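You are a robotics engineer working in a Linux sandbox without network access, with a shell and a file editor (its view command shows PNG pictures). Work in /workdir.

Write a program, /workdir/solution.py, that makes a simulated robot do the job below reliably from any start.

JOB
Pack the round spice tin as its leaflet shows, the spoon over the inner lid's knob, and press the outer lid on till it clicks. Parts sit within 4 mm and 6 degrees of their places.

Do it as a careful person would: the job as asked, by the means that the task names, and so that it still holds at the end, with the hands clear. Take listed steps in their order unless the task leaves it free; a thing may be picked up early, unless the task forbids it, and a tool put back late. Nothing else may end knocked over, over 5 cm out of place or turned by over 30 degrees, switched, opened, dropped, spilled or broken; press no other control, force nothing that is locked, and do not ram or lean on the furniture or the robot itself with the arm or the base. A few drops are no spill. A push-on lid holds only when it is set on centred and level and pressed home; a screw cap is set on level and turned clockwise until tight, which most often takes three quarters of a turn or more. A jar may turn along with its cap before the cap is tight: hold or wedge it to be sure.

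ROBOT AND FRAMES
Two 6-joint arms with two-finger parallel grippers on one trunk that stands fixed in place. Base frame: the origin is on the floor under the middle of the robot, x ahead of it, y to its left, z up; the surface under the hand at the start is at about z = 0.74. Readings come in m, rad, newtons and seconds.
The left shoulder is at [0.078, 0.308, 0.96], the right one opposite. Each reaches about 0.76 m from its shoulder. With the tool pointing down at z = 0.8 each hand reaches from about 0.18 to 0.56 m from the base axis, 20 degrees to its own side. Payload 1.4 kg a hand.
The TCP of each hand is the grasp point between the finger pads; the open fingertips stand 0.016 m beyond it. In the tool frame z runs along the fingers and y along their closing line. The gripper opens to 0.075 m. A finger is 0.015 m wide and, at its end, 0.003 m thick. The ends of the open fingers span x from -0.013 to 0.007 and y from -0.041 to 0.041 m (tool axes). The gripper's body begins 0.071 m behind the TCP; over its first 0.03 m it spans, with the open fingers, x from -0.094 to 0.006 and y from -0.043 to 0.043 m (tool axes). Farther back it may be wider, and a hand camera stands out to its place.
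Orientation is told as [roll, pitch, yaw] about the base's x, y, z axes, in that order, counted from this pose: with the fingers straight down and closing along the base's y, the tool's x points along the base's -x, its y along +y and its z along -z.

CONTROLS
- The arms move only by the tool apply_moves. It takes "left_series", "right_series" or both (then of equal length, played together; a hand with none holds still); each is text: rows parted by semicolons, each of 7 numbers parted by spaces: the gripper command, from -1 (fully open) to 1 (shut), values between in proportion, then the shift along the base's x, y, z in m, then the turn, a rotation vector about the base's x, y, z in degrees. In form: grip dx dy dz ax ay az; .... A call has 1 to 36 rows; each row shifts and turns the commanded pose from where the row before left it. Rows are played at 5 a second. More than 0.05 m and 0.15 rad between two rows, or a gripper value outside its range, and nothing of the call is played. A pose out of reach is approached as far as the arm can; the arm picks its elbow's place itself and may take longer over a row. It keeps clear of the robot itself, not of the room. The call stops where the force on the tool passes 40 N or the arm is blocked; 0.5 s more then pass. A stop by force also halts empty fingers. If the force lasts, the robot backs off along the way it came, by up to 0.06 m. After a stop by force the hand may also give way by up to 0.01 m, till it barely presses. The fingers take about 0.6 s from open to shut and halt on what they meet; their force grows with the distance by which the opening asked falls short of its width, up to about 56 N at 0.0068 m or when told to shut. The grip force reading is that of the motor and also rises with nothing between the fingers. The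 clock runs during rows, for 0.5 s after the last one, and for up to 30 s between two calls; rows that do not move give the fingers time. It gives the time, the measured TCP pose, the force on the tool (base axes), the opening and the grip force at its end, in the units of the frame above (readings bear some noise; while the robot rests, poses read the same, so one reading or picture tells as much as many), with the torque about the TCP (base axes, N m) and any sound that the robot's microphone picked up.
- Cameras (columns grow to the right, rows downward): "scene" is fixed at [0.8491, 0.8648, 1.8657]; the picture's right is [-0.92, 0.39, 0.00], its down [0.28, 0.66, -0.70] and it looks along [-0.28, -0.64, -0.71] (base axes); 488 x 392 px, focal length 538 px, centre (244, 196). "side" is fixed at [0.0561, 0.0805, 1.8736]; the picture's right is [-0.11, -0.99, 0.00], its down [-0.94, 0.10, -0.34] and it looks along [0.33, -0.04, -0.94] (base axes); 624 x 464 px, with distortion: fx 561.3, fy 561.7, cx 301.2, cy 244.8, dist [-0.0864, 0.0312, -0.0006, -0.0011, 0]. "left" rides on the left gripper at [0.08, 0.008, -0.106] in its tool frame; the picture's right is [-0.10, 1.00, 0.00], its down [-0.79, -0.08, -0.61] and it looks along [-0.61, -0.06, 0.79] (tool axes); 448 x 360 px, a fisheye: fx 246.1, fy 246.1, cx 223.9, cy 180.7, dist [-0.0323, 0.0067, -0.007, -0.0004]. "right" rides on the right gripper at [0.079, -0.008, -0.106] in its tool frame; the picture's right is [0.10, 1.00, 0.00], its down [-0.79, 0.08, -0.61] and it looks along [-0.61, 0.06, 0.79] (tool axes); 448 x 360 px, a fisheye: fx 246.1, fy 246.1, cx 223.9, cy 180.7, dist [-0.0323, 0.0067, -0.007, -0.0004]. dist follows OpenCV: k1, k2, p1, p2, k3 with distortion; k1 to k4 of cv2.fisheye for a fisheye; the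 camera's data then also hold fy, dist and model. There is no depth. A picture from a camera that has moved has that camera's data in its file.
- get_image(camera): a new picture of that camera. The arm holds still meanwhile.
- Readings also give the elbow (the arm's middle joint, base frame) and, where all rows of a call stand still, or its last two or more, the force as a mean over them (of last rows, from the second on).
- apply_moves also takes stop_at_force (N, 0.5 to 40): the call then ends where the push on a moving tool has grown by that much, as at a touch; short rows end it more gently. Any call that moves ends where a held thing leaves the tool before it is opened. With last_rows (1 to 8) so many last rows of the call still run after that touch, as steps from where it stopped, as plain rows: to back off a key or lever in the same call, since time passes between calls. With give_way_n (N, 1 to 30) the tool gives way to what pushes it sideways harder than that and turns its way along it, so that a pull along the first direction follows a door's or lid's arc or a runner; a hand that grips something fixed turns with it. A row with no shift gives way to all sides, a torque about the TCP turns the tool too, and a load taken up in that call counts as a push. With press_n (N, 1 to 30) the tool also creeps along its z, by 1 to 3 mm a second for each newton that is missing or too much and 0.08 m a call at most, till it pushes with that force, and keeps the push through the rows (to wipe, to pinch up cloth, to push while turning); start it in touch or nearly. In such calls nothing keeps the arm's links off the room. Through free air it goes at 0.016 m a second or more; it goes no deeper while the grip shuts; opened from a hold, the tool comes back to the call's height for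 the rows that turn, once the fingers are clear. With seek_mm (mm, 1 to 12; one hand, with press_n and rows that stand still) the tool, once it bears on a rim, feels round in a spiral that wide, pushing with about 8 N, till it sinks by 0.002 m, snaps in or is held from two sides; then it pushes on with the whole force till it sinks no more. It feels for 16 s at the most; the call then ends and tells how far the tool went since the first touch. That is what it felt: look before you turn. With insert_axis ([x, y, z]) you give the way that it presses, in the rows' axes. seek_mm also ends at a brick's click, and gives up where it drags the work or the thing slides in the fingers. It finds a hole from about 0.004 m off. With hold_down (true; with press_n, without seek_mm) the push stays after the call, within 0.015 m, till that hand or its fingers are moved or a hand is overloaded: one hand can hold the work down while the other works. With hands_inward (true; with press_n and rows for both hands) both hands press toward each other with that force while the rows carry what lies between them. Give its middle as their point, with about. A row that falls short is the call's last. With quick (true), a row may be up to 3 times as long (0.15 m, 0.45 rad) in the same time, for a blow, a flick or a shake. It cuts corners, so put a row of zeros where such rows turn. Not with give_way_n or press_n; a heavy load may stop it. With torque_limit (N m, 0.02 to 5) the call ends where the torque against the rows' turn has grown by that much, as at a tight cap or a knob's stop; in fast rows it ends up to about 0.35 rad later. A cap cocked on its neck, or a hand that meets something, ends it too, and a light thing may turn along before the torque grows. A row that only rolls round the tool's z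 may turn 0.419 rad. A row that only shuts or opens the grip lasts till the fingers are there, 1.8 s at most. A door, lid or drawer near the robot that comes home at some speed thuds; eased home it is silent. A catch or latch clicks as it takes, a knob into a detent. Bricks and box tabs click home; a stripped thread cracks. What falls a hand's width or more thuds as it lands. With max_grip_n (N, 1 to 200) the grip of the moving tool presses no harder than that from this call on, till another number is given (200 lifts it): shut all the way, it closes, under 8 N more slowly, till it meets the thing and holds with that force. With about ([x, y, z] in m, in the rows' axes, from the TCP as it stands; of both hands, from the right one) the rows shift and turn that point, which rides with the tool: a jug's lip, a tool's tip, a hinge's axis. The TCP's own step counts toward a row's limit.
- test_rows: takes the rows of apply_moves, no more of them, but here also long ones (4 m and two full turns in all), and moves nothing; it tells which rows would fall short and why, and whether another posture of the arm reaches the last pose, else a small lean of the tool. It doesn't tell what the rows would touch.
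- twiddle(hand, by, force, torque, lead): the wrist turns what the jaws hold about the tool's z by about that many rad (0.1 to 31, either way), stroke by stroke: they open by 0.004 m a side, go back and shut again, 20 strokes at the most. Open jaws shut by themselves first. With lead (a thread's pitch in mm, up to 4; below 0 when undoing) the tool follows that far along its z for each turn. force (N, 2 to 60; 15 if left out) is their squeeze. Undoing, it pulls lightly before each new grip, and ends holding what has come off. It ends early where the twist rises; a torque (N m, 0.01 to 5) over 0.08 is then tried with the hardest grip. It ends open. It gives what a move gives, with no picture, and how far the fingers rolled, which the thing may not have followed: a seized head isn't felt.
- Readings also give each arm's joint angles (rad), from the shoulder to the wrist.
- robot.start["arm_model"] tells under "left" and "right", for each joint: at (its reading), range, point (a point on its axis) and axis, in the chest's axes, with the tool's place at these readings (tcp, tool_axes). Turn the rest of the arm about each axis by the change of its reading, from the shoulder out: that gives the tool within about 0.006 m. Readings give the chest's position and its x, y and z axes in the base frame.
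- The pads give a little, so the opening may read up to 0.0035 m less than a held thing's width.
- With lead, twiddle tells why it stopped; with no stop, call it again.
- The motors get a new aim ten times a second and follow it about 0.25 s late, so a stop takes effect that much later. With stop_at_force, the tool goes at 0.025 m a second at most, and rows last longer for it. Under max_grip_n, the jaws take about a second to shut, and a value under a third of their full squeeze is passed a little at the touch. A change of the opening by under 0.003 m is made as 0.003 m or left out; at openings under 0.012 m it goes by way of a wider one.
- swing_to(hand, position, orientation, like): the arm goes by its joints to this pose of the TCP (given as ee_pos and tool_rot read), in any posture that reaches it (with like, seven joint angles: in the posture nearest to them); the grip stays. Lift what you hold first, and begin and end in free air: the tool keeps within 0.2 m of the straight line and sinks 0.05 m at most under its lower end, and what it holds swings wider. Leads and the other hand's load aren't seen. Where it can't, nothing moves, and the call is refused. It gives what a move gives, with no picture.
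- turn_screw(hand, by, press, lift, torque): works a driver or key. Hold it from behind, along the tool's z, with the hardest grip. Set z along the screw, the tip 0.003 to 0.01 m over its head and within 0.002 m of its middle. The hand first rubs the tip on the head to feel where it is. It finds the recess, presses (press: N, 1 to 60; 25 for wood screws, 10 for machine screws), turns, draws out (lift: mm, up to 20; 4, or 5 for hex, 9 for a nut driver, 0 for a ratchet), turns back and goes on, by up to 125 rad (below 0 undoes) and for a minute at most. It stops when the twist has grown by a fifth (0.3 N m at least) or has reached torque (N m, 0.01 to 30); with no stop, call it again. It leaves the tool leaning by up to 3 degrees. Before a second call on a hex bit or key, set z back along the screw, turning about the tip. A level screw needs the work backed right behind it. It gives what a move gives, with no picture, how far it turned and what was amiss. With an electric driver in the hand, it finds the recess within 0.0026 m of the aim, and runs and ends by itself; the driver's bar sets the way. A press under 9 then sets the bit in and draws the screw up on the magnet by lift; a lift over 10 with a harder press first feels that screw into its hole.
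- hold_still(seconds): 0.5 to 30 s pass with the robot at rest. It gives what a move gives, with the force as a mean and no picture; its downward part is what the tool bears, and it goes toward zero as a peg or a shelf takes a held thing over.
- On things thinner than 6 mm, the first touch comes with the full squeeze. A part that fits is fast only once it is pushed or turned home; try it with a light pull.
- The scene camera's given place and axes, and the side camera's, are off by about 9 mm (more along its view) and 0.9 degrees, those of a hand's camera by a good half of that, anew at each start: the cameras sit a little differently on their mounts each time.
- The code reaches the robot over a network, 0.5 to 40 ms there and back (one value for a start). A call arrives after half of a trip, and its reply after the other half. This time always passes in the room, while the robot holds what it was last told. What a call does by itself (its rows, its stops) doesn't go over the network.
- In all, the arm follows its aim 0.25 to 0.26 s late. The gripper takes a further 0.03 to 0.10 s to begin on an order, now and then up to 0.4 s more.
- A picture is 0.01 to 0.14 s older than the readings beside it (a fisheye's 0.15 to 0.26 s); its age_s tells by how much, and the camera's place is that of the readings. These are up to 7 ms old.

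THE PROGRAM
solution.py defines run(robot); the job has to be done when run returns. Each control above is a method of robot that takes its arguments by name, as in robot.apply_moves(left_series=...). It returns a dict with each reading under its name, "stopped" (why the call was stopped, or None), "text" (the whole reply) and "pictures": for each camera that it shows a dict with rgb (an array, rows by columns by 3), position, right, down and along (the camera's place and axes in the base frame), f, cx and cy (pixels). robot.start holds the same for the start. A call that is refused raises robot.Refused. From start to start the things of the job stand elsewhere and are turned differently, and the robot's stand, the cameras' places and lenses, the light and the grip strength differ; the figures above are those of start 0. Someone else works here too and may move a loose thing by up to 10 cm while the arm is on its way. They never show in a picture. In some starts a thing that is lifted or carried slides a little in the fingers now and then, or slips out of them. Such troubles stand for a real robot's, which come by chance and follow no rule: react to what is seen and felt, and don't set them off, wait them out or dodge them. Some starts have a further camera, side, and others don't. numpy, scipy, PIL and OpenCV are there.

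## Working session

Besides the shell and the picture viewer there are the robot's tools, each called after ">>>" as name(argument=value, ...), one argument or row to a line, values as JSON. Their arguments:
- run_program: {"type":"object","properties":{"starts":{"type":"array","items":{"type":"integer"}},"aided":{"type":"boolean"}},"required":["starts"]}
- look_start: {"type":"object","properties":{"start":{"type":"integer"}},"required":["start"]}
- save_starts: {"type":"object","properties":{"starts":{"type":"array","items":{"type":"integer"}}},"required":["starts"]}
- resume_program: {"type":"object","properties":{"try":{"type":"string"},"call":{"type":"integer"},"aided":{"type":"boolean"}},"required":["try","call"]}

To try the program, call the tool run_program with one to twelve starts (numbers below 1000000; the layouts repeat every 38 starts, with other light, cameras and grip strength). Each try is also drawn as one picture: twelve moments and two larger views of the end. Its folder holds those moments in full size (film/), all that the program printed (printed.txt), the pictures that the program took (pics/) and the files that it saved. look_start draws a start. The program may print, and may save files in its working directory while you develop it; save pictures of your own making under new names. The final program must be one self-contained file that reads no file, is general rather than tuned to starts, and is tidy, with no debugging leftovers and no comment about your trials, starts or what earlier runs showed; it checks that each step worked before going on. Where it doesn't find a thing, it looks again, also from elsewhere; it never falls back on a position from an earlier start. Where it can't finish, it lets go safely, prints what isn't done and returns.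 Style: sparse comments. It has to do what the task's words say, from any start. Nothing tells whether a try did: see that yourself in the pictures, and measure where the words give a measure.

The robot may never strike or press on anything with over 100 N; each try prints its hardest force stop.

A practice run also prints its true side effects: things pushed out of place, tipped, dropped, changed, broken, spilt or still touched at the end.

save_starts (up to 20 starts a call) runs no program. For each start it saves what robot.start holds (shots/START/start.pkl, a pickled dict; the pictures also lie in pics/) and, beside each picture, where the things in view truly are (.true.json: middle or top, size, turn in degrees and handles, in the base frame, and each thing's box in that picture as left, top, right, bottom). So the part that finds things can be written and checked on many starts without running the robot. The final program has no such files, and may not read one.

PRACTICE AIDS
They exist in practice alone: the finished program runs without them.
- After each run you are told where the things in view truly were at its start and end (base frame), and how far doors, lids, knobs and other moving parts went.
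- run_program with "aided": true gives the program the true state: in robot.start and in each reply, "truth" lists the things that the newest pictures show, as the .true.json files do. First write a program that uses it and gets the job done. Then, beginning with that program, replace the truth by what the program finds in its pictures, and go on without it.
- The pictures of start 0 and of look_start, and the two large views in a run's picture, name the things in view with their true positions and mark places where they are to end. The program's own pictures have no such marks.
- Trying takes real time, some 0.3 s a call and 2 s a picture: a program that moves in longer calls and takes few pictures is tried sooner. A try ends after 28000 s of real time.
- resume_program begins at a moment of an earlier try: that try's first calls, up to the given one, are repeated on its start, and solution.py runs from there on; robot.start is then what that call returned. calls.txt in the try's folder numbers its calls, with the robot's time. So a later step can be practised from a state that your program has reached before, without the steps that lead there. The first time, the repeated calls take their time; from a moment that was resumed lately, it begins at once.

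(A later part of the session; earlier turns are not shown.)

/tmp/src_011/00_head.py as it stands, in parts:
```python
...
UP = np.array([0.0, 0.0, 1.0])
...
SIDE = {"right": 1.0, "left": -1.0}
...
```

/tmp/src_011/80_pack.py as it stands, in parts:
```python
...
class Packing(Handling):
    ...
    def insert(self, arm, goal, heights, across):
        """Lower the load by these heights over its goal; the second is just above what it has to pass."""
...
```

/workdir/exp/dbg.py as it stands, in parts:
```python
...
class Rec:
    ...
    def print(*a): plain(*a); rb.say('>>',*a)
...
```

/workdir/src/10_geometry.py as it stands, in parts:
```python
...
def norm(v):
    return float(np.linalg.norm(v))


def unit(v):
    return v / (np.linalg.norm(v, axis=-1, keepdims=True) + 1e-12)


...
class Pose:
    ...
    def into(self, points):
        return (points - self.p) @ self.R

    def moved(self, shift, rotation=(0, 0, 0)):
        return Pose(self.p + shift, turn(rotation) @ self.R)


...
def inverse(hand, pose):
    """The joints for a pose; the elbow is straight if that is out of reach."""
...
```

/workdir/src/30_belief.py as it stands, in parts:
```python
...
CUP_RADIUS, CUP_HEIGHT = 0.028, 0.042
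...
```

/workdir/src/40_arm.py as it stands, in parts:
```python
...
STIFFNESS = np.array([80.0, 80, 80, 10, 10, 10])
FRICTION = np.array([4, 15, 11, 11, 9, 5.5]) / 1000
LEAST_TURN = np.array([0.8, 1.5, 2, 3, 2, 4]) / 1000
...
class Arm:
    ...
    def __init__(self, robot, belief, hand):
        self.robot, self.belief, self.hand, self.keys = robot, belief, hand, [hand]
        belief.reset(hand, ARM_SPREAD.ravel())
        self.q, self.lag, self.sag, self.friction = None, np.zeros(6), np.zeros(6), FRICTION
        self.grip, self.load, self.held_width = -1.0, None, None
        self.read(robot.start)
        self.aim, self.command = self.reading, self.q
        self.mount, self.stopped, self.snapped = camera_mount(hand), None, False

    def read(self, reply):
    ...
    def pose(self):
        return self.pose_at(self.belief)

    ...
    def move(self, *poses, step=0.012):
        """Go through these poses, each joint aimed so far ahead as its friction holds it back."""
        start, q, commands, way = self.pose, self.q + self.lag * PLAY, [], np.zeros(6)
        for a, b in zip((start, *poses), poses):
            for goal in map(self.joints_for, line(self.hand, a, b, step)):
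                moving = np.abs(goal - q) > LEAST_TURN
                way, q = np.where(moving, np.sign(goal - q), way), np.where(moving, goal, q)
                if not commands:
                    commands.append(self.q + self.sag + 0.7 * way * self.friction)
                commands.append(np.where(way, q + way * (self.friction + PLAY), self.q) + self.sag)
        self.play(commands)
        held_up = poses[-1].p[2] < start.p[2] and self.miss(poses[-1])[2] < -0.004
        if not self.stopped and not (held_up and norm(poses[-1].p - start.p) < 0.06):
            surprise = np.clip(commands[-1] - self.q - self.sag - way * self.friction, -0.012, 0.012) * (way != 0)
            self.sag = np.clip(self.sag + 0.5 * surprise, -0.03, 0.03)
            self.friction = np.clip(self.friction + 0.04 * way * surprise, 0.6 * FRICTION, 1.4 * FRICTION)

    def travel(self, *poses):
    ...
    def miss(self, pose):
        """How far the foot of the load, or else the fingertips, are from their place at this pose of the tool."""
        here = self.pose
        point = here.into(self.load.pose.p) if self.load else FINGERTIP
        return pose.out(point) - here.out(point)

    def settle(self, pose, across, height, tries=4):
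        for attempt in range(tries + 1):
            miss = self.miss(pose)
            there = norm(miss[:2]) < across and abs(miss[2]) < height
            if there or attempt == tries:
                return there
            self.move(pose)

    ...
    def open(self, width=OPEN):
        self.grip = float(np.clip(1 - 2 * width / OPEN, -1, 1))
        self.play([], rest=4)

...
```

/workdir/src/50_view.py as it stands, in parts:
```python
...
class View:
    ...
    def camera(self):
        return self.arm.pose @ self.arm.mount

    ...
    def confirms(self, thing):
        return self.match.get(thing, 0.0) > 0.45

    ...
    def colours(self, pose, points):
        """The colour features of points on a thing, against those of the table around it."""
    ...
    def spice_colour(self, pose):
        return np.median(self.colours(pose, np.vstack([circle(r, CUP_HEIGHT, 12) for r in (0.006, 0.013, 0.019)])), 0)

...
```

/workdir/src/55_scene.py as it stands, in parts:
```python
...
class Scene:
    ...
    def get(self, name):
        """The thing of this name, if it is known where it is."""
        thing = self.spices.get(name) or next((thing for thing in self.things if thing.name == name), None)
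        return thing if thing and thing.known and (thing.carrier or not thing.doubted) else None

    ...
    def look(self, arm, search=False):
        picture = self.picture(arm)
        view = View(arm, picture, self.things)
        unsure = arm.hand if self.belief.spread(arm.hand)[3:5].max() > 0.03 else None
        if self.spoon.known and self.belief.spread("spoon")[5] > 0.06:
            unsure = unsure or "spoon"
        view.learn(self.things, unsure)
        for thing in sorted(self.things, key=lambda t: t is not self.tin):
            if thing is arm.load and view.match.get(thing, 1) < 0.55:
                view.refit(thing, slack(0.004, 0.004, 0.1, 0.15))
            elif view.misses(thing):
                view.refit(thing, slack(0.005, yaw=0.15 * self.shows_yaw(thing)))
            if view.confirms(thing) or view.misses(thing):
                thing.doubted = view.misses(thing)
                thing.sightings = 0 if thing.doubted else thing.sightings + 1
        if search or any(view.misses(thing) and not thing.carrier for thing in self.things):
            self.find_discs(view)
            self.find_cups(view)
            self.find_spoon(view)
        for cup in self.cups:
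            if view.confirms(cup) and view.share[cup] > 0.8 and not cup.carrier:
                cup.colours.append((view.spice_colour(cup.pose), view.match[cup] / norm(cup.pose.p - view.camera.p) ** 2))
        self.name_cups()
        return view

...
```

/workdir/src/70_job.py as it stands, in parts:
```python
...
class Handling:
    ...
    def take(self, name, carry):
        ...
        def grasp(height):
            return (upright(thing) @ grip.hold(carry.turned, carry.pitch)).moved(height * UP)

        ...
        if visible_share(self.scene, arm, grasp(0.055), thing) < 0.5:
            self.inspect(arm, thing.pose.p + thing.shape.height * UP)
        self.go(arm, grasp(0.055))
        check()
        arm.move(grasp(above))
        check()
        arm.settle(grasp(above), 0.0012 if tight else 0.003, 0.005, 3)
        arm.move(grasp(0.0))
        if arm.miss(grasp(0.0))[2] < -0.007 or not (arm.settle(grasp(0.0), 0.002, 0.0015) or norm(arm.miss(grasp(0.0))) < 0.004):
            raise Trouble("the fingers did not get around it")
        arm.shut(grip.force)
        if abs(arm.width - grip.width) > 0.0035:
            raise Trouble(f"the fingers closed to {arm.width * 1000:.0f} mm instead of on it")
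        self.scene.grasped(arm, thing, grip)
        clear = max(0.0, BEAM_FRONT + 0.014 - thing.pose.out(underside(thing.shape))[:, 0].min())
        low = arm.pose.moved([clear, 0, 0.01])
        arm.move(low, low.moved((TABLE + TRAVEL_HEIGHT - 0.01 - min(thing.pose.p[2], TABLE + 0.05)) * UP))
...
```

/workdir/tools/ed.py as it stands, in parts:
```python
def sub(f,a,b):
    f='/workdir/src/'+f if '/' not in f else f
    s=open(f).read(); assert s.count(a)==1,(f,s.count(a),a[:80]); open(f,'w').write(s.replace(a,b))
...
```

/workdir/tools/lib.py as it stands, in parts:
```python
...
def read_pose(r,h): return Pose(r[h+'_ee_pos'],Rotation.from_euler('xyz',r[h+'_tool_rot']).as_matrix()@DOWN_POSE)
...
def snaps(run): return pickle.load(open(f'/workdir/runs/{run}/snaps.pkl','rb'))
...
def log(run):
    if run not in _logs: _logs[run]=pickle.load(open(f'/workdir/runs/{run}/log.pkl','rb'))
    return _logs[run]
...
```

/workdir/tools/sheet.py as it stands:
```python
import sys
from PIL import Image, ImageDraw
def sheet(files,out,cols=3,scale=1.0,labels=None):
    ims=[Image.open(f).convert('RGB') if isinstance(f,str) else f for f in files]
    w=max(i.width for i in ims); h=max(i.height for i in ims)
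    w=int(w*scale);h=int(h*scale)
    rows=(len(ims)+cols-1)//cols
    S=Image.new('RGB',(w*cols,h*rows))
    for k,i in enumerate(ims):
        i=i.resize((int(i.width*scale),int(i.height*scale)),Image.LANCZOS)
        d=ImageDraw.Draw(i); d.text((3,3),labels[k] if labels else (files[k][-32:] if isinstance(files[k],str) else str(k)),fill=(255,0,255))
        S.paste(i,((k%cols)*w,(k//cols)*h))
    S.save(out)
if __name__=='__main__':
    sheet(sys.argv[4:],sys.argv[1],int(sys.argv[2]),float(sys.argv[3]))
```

View /workdir/view/a.png

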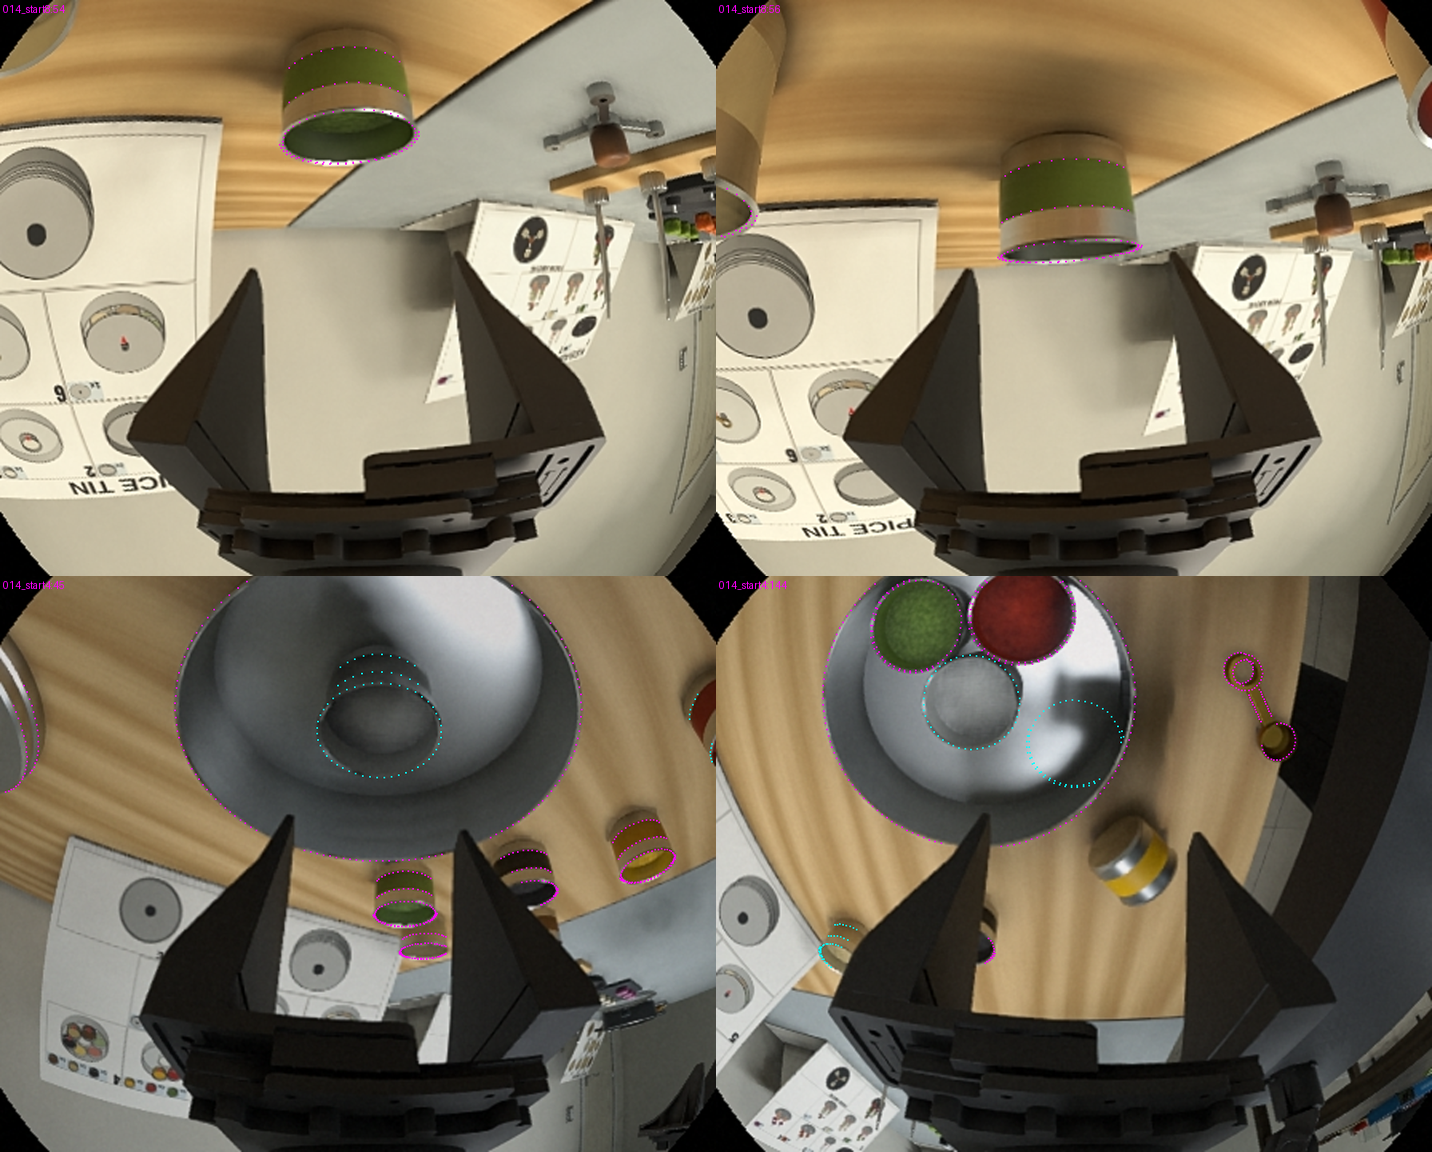

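```bash
cd /workdir && export OMP_NUM_THREADS=1 OPENBLAS_NUM_THREADS=1 && sed -n 50,100p tools/lib.py; cat > tools/t_fric5.py <<'E'
from lib import *
# per move: commanded joints, reached joints, way
D=[]
for run in sorted(os.path.basename(f) for f in glob.glob('/workdir/runs/014_*')):
    if not os.path.exists(f'/workdir/runs/{run}/log.pkl'): continue
    L=log(run); tags={}
    for l in open(f'/workdir/runs/{run}/trace.txt'):
        w=l.split()
        if len(w)>2 and w[1]=='mv': tags[int(w[0])]=(w[2],float(w[-1]),float(w[-3]))
    for h in SIDE:
        aim=read_pose(L[0][2],h); q=inverse(h,aim); seq=[]; cmds=[]
        for i,(n,k,r) in enumerate(L):
            if n!='apply_moves' or h+'_series' not in k: continue
            for row in k[h+'_series'].split(';'):
                v=np.array(row.split(),float); aim=aim.moved(v[1:4],np.radians(v[4:])); cmds.append(inverse(h,aim))
            q1=inverse(h,read_pose(r,h))
            if r['stopped']: aim=read_pose(r,h); cmds=[]; q=q1; continue
            if i in tags:
                seq.append(dict(i=i,tag=tags[i][0],F=np.array(r[h+'_wrist_force']),q0=q,q1=q1,cmds=np.array(cmds),w=r[h+'_grip_width'],grip=v[0])); cmds=[]; q=q1
            elif np.abs(np.diff(cmds,axis=0)).max()<1e-6 : cmds=[]; q=q1
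        D.append((run,h,seq))
pickle.dump(D,open('/tmp/fric5.pkl','wb'))
for run,h,seq in D:
    if run=='014_start6' and h=='right':
        for s in seq:
            if 116<=s['i']<=124 or 20<s['i']<45: print(s['i'],s['tag'][:6].ljust(6),'dq',np.round((s['q1']-s['q0'])*1000).astype(int),'cmd-q',np.round((s['cmds'][-1]-s['q1'])*1000).astype(int))
E
python3 tools/t_fric5.py
```

```text
    D=[]
    for f in sorted(glob.glob(f'/tmp/anch_{pattern}.pkl')):
        for i,d in enumerate(pickle.load(open(f,'rb'))):
            p=Lazy.__new__(Lazy); p.__dict__=d['pic']; d['pic']=p; d['cam']=Pose(*d['cam']); d['id']=f[10:-4]+':%d'%i; D.append(d)
    return D
def world(d):
    B=Belief(); W={}
    for n,s in SHAPES().items():
        if TRUE_NAME[n] in d['T']: W[n]=Thing(B,n,s); W[n].put(true_pose(n,d['T'][TRUE_NAME[n]]),slack())
    return W
def unwrap(d,W,n,radii,z,k=180):
    """picture sampled on circles of the thing"""
    P=np.stack([circle(r,z,k) for r in radii]); return sample(d['pic'].rgb,d['pic'].pixels(d['cam'].into(W[n].pose.out(P))))
def crop(d,p,size,k=4):
    C=d['cam'].into(p); uv=d['pic'].pixels(C); h=max(12,size/norm(C)*246); M=np.array([[2*h/200,0,uv[0]-h],[0,2*h/200,uv[1]-h]])
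    return cv2.warpAffine(d['pic'].rgb,M,(200,200),flags=cv2.INTER_CUBIC|cv2.WARP_INVERSE_MAP).clip(0,255).astype(np.uint8),M
SH={'tin':TIN,'cup':CUPS['cumin'],'white':CUPS['salt'],**CUPS,'inner':INNER_LID,'outer':OUTER_LID,'spoon':SPOON,'leaflet':LEAFLET}
_logs={}
def log(run):
    if run not in _logs: _logs[run]=pickle.load(open(f'/workdir/runs/{run}/log.pkl','rb'))
    return _logs[run]
_pics={}
def reply(run,call):
    L=log(run)
    if run not in _pics:
        fs=sorted((f for f in glob.glob(f'/workdir/runs/{run}/pics/*.png') if not os.path.basename(f).startswith('000')),key=lambda f:int(os.path.basename(f).split('_')[0]))
        cs=[i for i,l in enumerate(L) if i and l[2].get('pictures')]; assert len(fs)>=len(cs),(len(fs),len(cs)); _pics[run]=dict(zip(cs,fs[len(fs)-len(cs):]))
    r=dict(L[call][2]); r['pictures']={c:{**p,'rgb':np.array(Image.open(_pics[run][call] if call else f'/workdir/runs/{run}/pics/000_{c}.png').convert('RGB'))} for c,p in r['pictures'].items()}; return r
class Replay:
    def __init__(s,st): s.start=st
    def get_image(s,camera): return s.reply
def scene_of(run,sn):
    rb=Replay(reply(run,0)); S=Scene(rb); B=S.belief; B.mean,B.covariance,B.slots=sn['mean'].copy(),sn['cov'].copy(),dict(sn['slots']); rb.reply=reply(run,sn['call']); by=dict(S.arms); by.update({t.name:t for t in S.things+[S.leaflet]})
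    for d in sn['things']:
        if d['key'] not in by: c=by[d['key']]=Thing(B,d['key'],SH[d['shape']]); S.cups.append(c); S.things.append(c)
    for d in sn['things']:
        t=by[d['key']]; t.rest=d['rest'] and Pose(*d['rest']); t.carrier=by.get(d['carrier']); t.doubted,t.sightings,t.colours=d['doubted'],d['sightings'],list(d['colours'])
        if d['name'] in SPICES: S.spices[d['name']]=t; t.shape=CUPS[d['name']]
    for h,d in sn['arms'].items():
        a=S.arms[h]; a.q,a.lag,a.width,a.mount,a.reading,a.load=d['q'],d['lag'],d['width'],Pose(*d['mount']),Pose(*d['reading']),by.get(d['load']); a.target=a.pose
    S.numbers=itertools.count(1000); return S,S.arms[sn['hand']]
def snap(run,call): return next(s for s in snaps(run) if s['call']>=call)
23 travel dq [1362  867 -749 -559   37  177] cmd-q [ 4 10  3 -1 -7 -9]
25 take   dq [   6   18  119 -145   13    8] cmd-q [  4  17  11 -16   5   4]
27 take   dq [ -2  22  29 -47  -3  -1] cmd-q [  2  16   5 -13   1   0]
29 take   dq [  -5  -60 -161  228   -2   -3] cmd-q [ -3 -32 -10  10   0   1]
31 travel dq [-731 -383  687 -322  -71 -170] cmd-q [  2   8   6 -11  -8  -5]
33 settle dq [ 15   6  17 -25   2   1] cmd-q [ 4 13  2 -9 -3 -1]
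34 settle dq [ -8  13 -22   6  -1  -1] cmd-q [-2  2 -4 -7 -1  1]
35 settle dq [  1 -12  19   0   0   0] cmd-q [ -4 -25   7   0  -2   0]
36 settle dq [-1  1 -9  5 -1  1] cmd-q [ -3 -10  -9  -6  -1  -1]
38 pass_e dq [ -2  15  24 -37   1   7] cmd-q [ -3   9  11 -18  -3   6]
39 settle dq [  2   1   0 -12  -1  -1] cmd-q [-2  9  0 -9 -1  1]
40 settle dq [ 0 -1  3 13  0  0] cmd-q [ 0 -6 -3  3 -2  0]
41 settle dq [  0   1  -1 -11   0   0] cmd-q [  1  -8   1 -11  -1   0]
43 pass_e dq [  3  34  25 -45  -2  -1] cmd-q [  6   3  14 -23   1   1]
44 land   dq [  1  41  36 -89   1   2] cmd-q [  6   8  12 -21  -2  -2]
116 travel dq [1377  770 -606 -436  -26   -9] cmd-q [  5  17 -14  11  -8  -5]
118 take   dq [   1   51   77 -130    1    3] cmd-q [  5  13  13 -11  -1  -2]
120 take   dq [ -1  24  24 -52   0   1] cmd-q [ 3 10 13 -6  0  0]
121 settle dq [-1 -3 12  9  0 -1] cmd-q [  2 -24   3  10   0   2]
122 settle dq [  1  -2 -28 -11   1   1] cmd-q [  1 -25   3  -4  -1   0]
123 settle dq [-1 -6 28 14 -1 -1] cmd-q [  3 -20   3   7   1   1]
124 settle dq [  1  12 -35  -4   1   0] cmd-q [  1   5  13 -15  -1   1]
```

```bash
cd /workdir && export OMP_NUM_THREADS=1 OPENBLAS_NUM_THREADS=1 && cat > tools/t_fric6.py <<'E'
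from lib import *
D=pickle.load(open('/tmp/fric5.pkl','rb'))
R=[]
for run,h,seq in D:
    prev=None
    for s in seq:
        if s['tag'] in('take','settle') and abs(s['F'][2])<2.2 and prev is not None and np.abs(s['q1']-s['q0']).max()<.2:
            R.append((run,h,s,prev))
        prev=s
for j in (1,2,3):
    print('joint',j+1)
    dq=np.array([(s['q1']-s['q0'])[j] for _,_,s,_ in R])*1000; r=np.array([(s['cmds'][-1]-s['q1'])[j] for _,_,s,_ in R])*1000
    dc=np.array([(s['cmds'][-1]-s['q0'])[j] for _,_,s,_ in R])*1000; rows=np.array([len(s['cmds']) for _,_,s,_ in R])
    for lo,hi in ((-300,-60),(-60,-40),(-40,-30),(-30,-25),(-25,-20),(-20,-15),(-15,-10),(-10,-5),(-5,5),(5,10),(10,15),(15,20),(20,25),(25,30),(30,40),(40,60),(60,300)):
        m=(dc>=lo)&(dc<hi)
        if m.sum()>3: print('  cmd-q0 %4d..%4d n%4d  r %6.1f sd %.1f  dq %6.1f  pct'%(lo,hi,m.sum(),r[m].mean(),r[m].std(),dq[m].mean()),np.round(np.percentile(r[m],[5,25,50,75,95])))
E
python3 tools/t_fric6.py; python3 - <<'E'
import pickle,numpy as np
np.set_printoptions(linewidth=200)
D=pickle.load(open('/tmp/fric5.pkl','rb'))
for run,h,seq in D:
    if run=='014_start6' and h=='right':
        for s in seq:
            if 120<=s['i']<=124: print(s['i'],np.round(s['q0'],2),s['F']); print(np.round((s['cmds'][:-3]-s['q0'])*1000)[:,1:4].astype(int).tolist(),'->',np.round((s['q1']-s['q0'])*1000)[1:4])
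E
```

```text
joint 2
  cmd-q0  -60.. -40 n  38  r  -32.8 sd 6.6  dq  -12.7  pct [-44. -36. -33. -29. -21.]
  cmd-q0  -40.. -30 n  75  r  -28.2 sd 5.1  dq   -6.0  pct [-36. -31. -28. -25. -19.]
  cmd-q0  -30.. -25 n  40  r  -22.1 sd 4.2  dq   -5.2  pct [-29. -25. -23. -21. -14.]
  cmd-q0  -25.. -20 n  19  r  -18.5 sd 2.9  dq   -4.4  pct [-23. -20. -18. -17. -14.]
  cmd-q0  -20.. -15 n  20  r  -17.8 sd 2.1  dq   -0.7  pct [-21. -19. -18. -17. -16.]
  cmd-q0  -15.. -10 n  34  r  -11.9 sd 2.2  dq   -0.0  pct [-16. -13. -12. -10.  -9.]
  cmd-q0  -10..  -5 n  34  r   -7.6 sd 1.8  dq   -0.0  pct [-10.  -9.  -8.  -6.  -4.]
  cmd-q0   -5..   5 n  73  r   -1.3 sd 2.6  dq   -0.3  pct [-5. -3. -2.  1.  3.]
  cmd-q0    5..  10 n  21  r    2.7 sd 4.3  dq    4.7  pct [-2. -1.  4.  5.  9.]
  cmd-q0   10..  15 n  29  r    7.9 sd 3.8  dq    5.6  pct [ 3.  5.  8. 11. 13.]
  cmd-q0   15..  20 n  37  r   11.0 sd 3.8  dq    7.0  pct [ 5.  8. 12. 14. 16.]
  cmd-q0   20..  25 n  42  r   13.2 sd 5.3  dq    9.4  pct [ 5. 11. 14. 16. 21.]
  cmd-q0   25..  30 n  37  r   12.5 sd 4.5  dq   15.1  pct [ 3. 10. 12. 15. 20.]
  cmd-q0   30..  40 n  67  r   13.6 sd 5.4  dq   21.6  pct [ 6.  9. 13. 17. 22.]
  cmd-q0   40..  60 n  96  r   14.8 sd 5.5  dq   33.7  pct [ 6. 11. 15. 19. 23.]
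  cmd-q0   60.. 300 n 109  r   14.2 sd 5.4  dq   66.8  pct [ 6. 11. 14. 17. 24.]
joint 3
  cmd-q0  -60.. -40 n  12  r  -13.4 sd 5.4  dq  -34.0  pct [-20. -16. -16. -11.  -3.]
  cmd-q0  -40.. -30 n  30  r  -13.3 sd 8.0  dq  -20.2  pct [-26. -18. -14. -10.   2.]
  cmd-q0  -30.. -25 n  33  r   -8.6 sd 8.8  dq  -18.5  pct [-21. -16. -11.  -4.   8.]
  cmd-q0  -25.. -20 n  46  r   -9.2 sd 7.9  dq  -13.2  pct [-22. -16.  -9.  -4.   1.]
  cmd-q0  -20.. -15 n  30  r   -6.6 sd 7.3  dq  -11.3  pct [-16. -11.  -8.  -2.   5.]
  cmd-q0  -15.. -10 n  31  r   -3.9 sd 7.0  dq   -8.8  pct [-13. -10.  -5.   1.  10.]
  cmd-q0  -10..  -5 n  30  r   -3.8 sd 5.9  dq   -3.6  pct [-10.  -8.  -6.  -0.   8.]
  cmd-q0   -5..   5 n  64  r    0.6 sd 5.3  dq   -1.1  pct [-7. -3.  0.  4.  8.]
  cmd-q0    5..  10 n  34  r    5.0 sd 5.7  dq    2.5  pct [-4.  3.  6.  8. 12.]
  cmd-q0   10..  15 n  27  r    5.0 sd 6.2  dq    7.2  pct [-7.  3.  5.  9. 13.]
  cmd-q0   15..  20 n  61  r    7.8 sd 7.5  dq   10.1  pct [-2.  3.  8. 12. 20.]
  cmd-q0   20..  25 n  52  r    8.3 sd 6.7  dq   14.3  pct [-4.  4.  9. 11. 18.]
  cmd-q0   25..  30 n  60  r   11.1 sd 9.3  dq   16.4  pct [-3.  5. 10. 16. 27.]
  cmd-q0   30..  40 n  73  r   12.1 sd 8.6  dq   22.6  pct [-1.  7. 11. 16. 29.]
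  cmd-q0   40..  60 n  68  r   13.5 sd 10.3  dq   35.2  pct [-1.  8. 12. 19. 31.]
  cmd-q0   60.. 300 n 120  r    9.5 sd 9.5  dq   79.0  pct [-7.  4.  9. 14. 26.]
joint 4
  cmd-q0 -300.. -60 n 221  r  -14.1 sd 7.8  dq -101.6  pct [-28. -19. -14.  -8.  -2.]
  cmd-q0  -60.. -40 n  78  r  -14.4 sd 8.9  dq  -36.1  pct [-35. -18. -13.  -8.  -4.]
  cmd-q0  -40.. -30 n  60  r  -17.2 sd 9.6  dq  -18.0  pct [-33. -24. -17. -10.  -3.]
  cmd-q0  -30.. -25 n  31  r  -14.2 sd 7.0  dq  -12.6  pct [-27. -18. -14.  -9.  -4.]
  cmd-q0  -25.. -20 n  48  r  -11.7 sd 5.8  dq  -10.7  pct [-21. -15. -11.  -8.  -2.]
  cmd-q0  -20.. -15 n  32  r  -11.9 sd 6.3  dq   -5.9  pct [-22. -15. -11.  -8.  -3.]
  cmd-q0  -15.. -10 n  22  r  -10.2 sd 5.2  dq   -2.2  pct [-19. -12. -11.  -8.  -2.]
  cmd-q0  -10..  -5 n  43  r   -7.8 sd 3.7  dq    0.3  pct [-14.  -9.  -7.  -6.  -2.]
  cmd-q0   -5..   5 n 105  r   -1.5 sd 4.5  dq    1.9  pct [-10.  -5.  -1.   1.   5.]
  cmd-q0    5..  10 n  21  r    2.4 sd 6.7  dq    4.7  pct [-10.   1.   5.   7.   8.]
  cmd-q0   10..  15 n  22  r    2.2 sd 4.7  dq   10.7  pct [-6. -1.  3.  5.  8.]
  cmd-q0   15..  20 n  26  r    5.0 sd 4.9  dq   12.7  pct [-3.  2.  6.  9. 11.]
  cmd-q0   20..  25 n  26  r    7.0 sd 5.6  dq   15.4  pct [-3.  4.  8. 11. 14.]
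  cmd-q0   25..  30 n  17  r    7.0 sd 5.3  dq   20.5  pct [-1.  3.  8. 12. 13.]
  cmd-q0   30..  40 n  14  r    0.5 sd 8.9  dq   34.7  pct [-13.  -6.  -0.   9.  12.]
  cmd-q0   40..  60 n   6  r    5.4 sd 6.0  dq   44.1  pct [-3.  2.  6. 10. 12.]
120 [ 0.97  0.89  1.23  0.78  1.56 -0.02] [-0.8  0.2  0.4]
[[9, 8, -7], [24, 25, -35], [34, 37, -58]] -> [ 24.  24. -52.]
121 [ 0.97  0.91  1.25  0.73  1.56 -0.02] [-1.3  0.4  0.4]
[[-15, 9, 10], [-27, 15, 19]] -> [-3. 12.  9.]
122 [ 0.97  0.91  1.26  0.74  1.56 -0.02] [ 1.2  1.7 -0.3]
[[-17, -10, -6], [-26, -25, -15]] -> [ -2. -28. -11.]
123 [ 0.97  0.91  1.23  0.73  1.56 -0.02] [ 1.3  0.9 -0.4]
[[-19, 10, 10], [-26, 31, 21]] -> [-6. 28. 14.]
124 [ 0.97  0.9   1.26  0.74  1.56 -0.02] [-1.5 -0.7  1.2]
[[5, -8, -7], [17, -23, -19]] -> [ 12. -35.  -4.]
```

```bash
cd /workdir && export OMP_NUM_THREADS=1 OPENBLAS_NUM_THREADS=1 && cat > tools/t_fric7.py <<'E'
from lib import *
D=pickle.load(open('/tmp/fric5.pkl','rb'))
def ways(s):
    c=s['cmds']; d=np.diff(np.vstack([c[:1],c]),axis=0); w=np.zeros(6)
    dq=s['q1']-s['q0']
    for j in range(6):
        k=np.nonzero(np.abs(d[:,j])>1e-3)[0]
        if len(k): w[j]=np.sign(d[k[-1],j])
    return w,dq
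for run,h,seq in D:
    for s in seq: s['w'],s['dq']=ways(s); s['r']=s['cmds'][-1]-s['q1']
def ev(j,gs,gf,F0,S0=0.,keep=1.):
    E=[]
    for run,h,seq in D:
        sag,f=S0,F0
        for s in seq:
            w=s['w'][j]; free=abs(s['F'][2])<2.5 and s['tag'] not in('close','land')
            if not w or not free or (np.abs(s['dq']).max()<.3 and w*s['dq'][j]<.002): continue
            e=s['r'][j]-sag-w*f
            if s['tag'] in('settle','take','pass_edg'): E.append(e)
            e=np.clip(e,-.012,.012); sag=S0+(sag-S0)*keep+gs*e; f=np.clip(f+gf*w*e,.5*F0,1.6*F0)
    return np.sqrt(np.mean(np.square(E)))*1000
for j in range(6):
    best=sorted((ev(j,gs,gf,FRICTION[j]*k,S0,kp),gs,gf,k,S0,kp) for gs in(.05,.15,.3,.5,.7) for gf in(.02,.06,.15) for k in(.8,1,1.25) for S0 in(-.005,0) for kp in (1,.85))
    print(j+1,'now %.2f'%ev(j,.5,.04,FRICTION[j]),[tuple(round(float(x),3) for x in b) for b in best[:3]])
E
python3 tools/t_fric7.py
```

```text
1 now 1.97 [(1.815, 0.3, 0.02, 1.0, 0.0, 0.85), (1.838, 0.5, 0.02, 1.0, 0.0, 0.85), (1.851, 0.15, 0.02, 1.0, 0.0, 0.85)]
2 now 5.39 [(5.02, 0.3, 0.02, 1.25, -0.005, 1.0), (5.033, 0.3, 0.02, 1.25, 0.0, 1.0), (5.046, 0.5, 0.02, 1.25, -0.005, 0.85)]
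3 now 7.62 [(7.25, 0.15, 0.02, 0.8, 0.0, 1.0), (7.253, 0.15, 0.02, 0.8, -0.005, 1.0), (7.275, 0.3, 0.02, 0.8, 0.0, 1.0)]
4 now 6.33 [(6.096, 0.15, 0.02, 1.0, 0.0, 1.0), (6.097, 0.3, 0.02, 1.0, -0.005, 1.0), (6.097, 0.15, 0.02, 1.0, -0.005, 1.0)]
5 now 2.70 [(2.633, 0.5, 0.02, 0.8, 0.0, 0.85), (2.692, 0.5, 0.06, 1.0, 0.0, 0.85), (2.7, 0.5, 0.02, 0.8, 0.0, 1.0)]
6 now 3.02 [(2.722, 0.15, 0.06, 1.25, 0.0, 1.0), (2.752, 0.15, 0.02, 1.25, 0.0, 1.0), (2.77, 0.15, 0.06, 1.0, 0.0, 1.0)]
```

```bash
cd /workdir && export OMP_NUM_THREADS=1 OPENBLAS_NUM_THREADS=1 && python3 - <<'E'
import pickle
S=pickle.load(open('runs/014_start4/snaps.pkl','rb'))
print(S[-1]['truth']['turmeric cup'])
for run in ('014_start27','014_start4','013_start9','013_start17','013_start3'):
    S=pickle.load(open(f'runs/{run}/snaps.pkl','rb')); L=pickle.load(open(f'runs/{run}/log.pkl','rb'))
    for i,l in enumerate(L):
        if l[2].get('stopped'):
            h='left' if 'left_series' in l[1] else 'right'; nx=next(s for s in S if s['call']>i); N={'inner lid':'flat inner lid','outer lid':'deep outer lid'}.get(nx['target'],nx['target']+' cup'); t=nx['truth'][N]
            print(run,i,nx['target'],l[2][h+'_ee_pos'],l[2][h+'_tool_rot'],'->',t['centre'],t['tilt'],l[2]['text'][-0:0])
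E
cat > /tmp/p.py <<'E'
import sys; sys.path.insert(0,'tools')
from ed import *
A='src/40_arm.py'
sub(A,"FRICTION = np.array([4, 15, 11, 11, 9, 5.5]) / 1000","FRICTION = np.array([4, 18, 9, 11, 8, 6.5]) / 1000")
sub(A,"self.q, self.lag, self.sag, self.friction = None, np.zeros(6), np.zeros(6), FRICTION","self.q, self.lag, self.sag = None, np.zeros(6), np.zeros(6)")
sub(A,"""            self.sag = np.clip(self.sag + 0.5 * surprise, -0.03, 0.03)
            self.friction = np.clip(self.friction + 0.04 * way * surprise, 0.6 * FRICTION, 1.4 * FRICTION)
""","""            self.sag = np.clip(self.sag + 0.3 * surprise, -0.03, 0.03)
""")
s=open(A).read().replace('self.friction','FRICTION'); open(A,'w').write(s)
J='src/70_job.py'
sub(J,"arm.settle(grasp(0.0), 0.002, 0.0015) or norm(arm.miss(grasp(0.0))) < 0.004)","arm.settle(grasp(0.0), 0.0025, 0.002) or norm(arm.miss(grasp(0.0))) < 0.005)")
S='src/55_scene.py'
sub(S,"""            if view.confirms(cup) and view.share[cup] > 0.8 and not cup.carrier:
                cup.colours.append((view.spice_colour(cup.pose), view.match[cup] / norm(cup.pose.p - view.camera.p) ** 2))
""","""            eye = cup.pose.into(view.camera.p) - CUP_HEIGHT * UP
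            if view.confirms(cup) and view.share[cup] > 0.8 and not cup.carrier and unit(eye)[2] > 0.55:
                cup.colours.append((view.spice_colour(cup.pose), view.match[cup] / norm(eye) ** 2))
""")
E
python3 /tmp/p.py; python3 tools/replay.py '014_start[0479]' '014_start27' '014_start17'
```

```text
{'name': 'turmeric cup', 'centre': [0.281, 0.053, 0.767], 'size': [0.056, 0.056, 0.042], 'yaw': 41.0, 'tilt': 87, 'foot_top_z': [0.726, 0.807]}
014_start27 143 turmeric [0.3031, 0.1507, 0.8573] [0.01, -0.283, 1.025] -> [0.318, 0.132, 0.761] 0 
014_start27 351 inner lid [0.2711, -0.3851, 0.832] [0.003, -0.181, -1.283] -> [0.271, -0.381, 0.751] 0 
014_start27 408 outer lid [0.54, -0.3923, 0.8624] [-0.021, -0.274, -0.22] -> [0.543, -0.397, 0.765] 0 
014_start4 139 turmeric [0.319, -0.0355, 0.8604] [-0.01, -0.34, -0.126] -> [0.281, 0.053, 0.767] 87 
013_start9 79 fenugreek [0.2745, 0.0758, 0.8297] [0.04, -0.091, 1.06] -> [0.268, 0.087, 0.761] 0 
013_start17 69 fenugreek [0.6503, 0.0939, 0.8382] [0.019, -0.708, -0.368] -> [0.64, 0.1, 0.761] 0 
013_start3 85 fenugreek [0.3663, 0.0456, 0.8697] [0.027, -0.569, 0.81] -> [0.381, 0.086, 0.761] 0 
held   salt      n 25 mean [ 0.23  0.04 -0.84] sd [0.97 0.37 1.03] max 2.2 m 0.77 miss 0 tilt 0.6 est 0.3 
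held   fenugreek n 29 mean [-0.36 -0.06  1.38] sd [1.   0.49 1.45] max 2.0 m 0.88 miss 0 tilt 0.9 est 0.4 
held   chilli    n 27 mean [-0.14  0.07  0.75] sd [0.7  0.34 1.1 ] max 1.4 m 0.88 miss 0 tilt 0.6 est 0.3 
held   turmeric  n 20 mean [-0.03  0.15  0.39] sd [0.75 0.44 0.73] max 1.5 m 0.89 miss 0 tilt 0.9 est 0.5 
held   pepper    n 22 mean [0.09 0.01 0.67] sd [0.58 0.38 0.38] max 1.3 m 1.00 miss 0 tilt 0.5 est 0.2 
held   coriander n 25 mean [-0.89  0.14  1.2 ] sd [0.6  0.36 0.38] max 2.1 m 1.00 miss 0 tilt 0.2 est 0.3 
held   cumin     n 22 mean [-0.73  0.11  0.88] sd [0.7  0.4  0.35] max 2.0 m 0.99 miss 0 tilt 0.4 est 0.3 
held   inner lid n 12 mean [-0.17  0.86  1.23] sd [0.67 0.75 0.32] max 2.9 m 0.85 miss 0 tilt 0.3 est 0.3 
held   spoon     n 12 mean [-0.04  0.29  0.8 ] sd [1.01 0.65 0.44] max 2.2 m 0.81 miss 0 tilt 0.4 est 0.4 yaw 0.7
held   outer lid n 14 mean [0.44 0.86 1.32] sd [0.79 0.8  0.7 ] max 2.8 m 0.81 miss 0 tilt 0.5 est 0.5 
packed salt      n268 mean [0.05 0.15 0.5 ] sd [0.56 0.7  0.17] max 5.4 m 0.72 miss 23  
packed fenugreek n185 mean [-0.08  0.25  0.07] sd [0.45 0.45 0.11] max 1.3 m 0.94 miss 0  
packed chilli    n144 mean [-0.34 -0.    0.08] sd [0.42 0.54 0.2 ] max 1.6 m 0.97 miss 0  
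packed turmeric  n140 mean [-0.14  0.29  0.15] sd [0.37 0.44 0.17] max 1.2 m 0.96 miss 0  
packed pepper    n138 mean [-0.03  0.4   0.2 ] sd [0.45 0.45 0.08] max 1.4 m 0.93 miss 0  
packed coriander n 83 mean [-0.15  0.14  0.34] sd [0.86 0.69 0.1 ] max 7.5 m 0.73 miss 1  
packed cumin     n 32 mean [-0.63  0.18  0.48] sd [0.58 0.53 0.13] max 1.7 m 0.90 miss 0  
packed inner lid n 30 mean [0.21 0.45 1.02] sd [0.87 0.57 0.28] max 3.1 m 0.94 miss 0  
packed spoon     n  4 mean [-0.08 -0.01  0.47] sd [0.46 0.63 0.07] max 1.1 m 0.96 miss 0  yaw 0.3
packed outer lid n  4 mean [1.14 0.2  0.53] sd [1.18 0.94 0.08] max 3.4 m 0.91 miss 0  
table  tin       n437 mean [ 0.    0.   -0.16] sd [0.  0.  0.1] max 0.0 m 0.87 miss 0  
table  salt      n 20 mean [0.38 0.08 0.3 ] sd [0.69 0.31 0.19] max 1.6 m 0.89 miss 0  
table  fenugreek n 77 mean [-0.25 -0.03  0.25] sd [0.75 0.41 0.18] max 2.0 m 0.95 miss 0  
table  inner lid n 94 mean [0.13 0.1  0.31] sd [0.46 0.58 0.11] max 2.0 m 0.99 miss 0  
table  spoon     n228 mean [-0.11 -0.08  0.73] sd [0.64 0.7  0.23] max 3.6 m 0.86 miss 0  yaw 4.2
table  outer lid n201 mean [ 0.17 -0.03  0.04] sd [0.89 0.93 0.12] max 4.6 m 0.92 miss 0  
```

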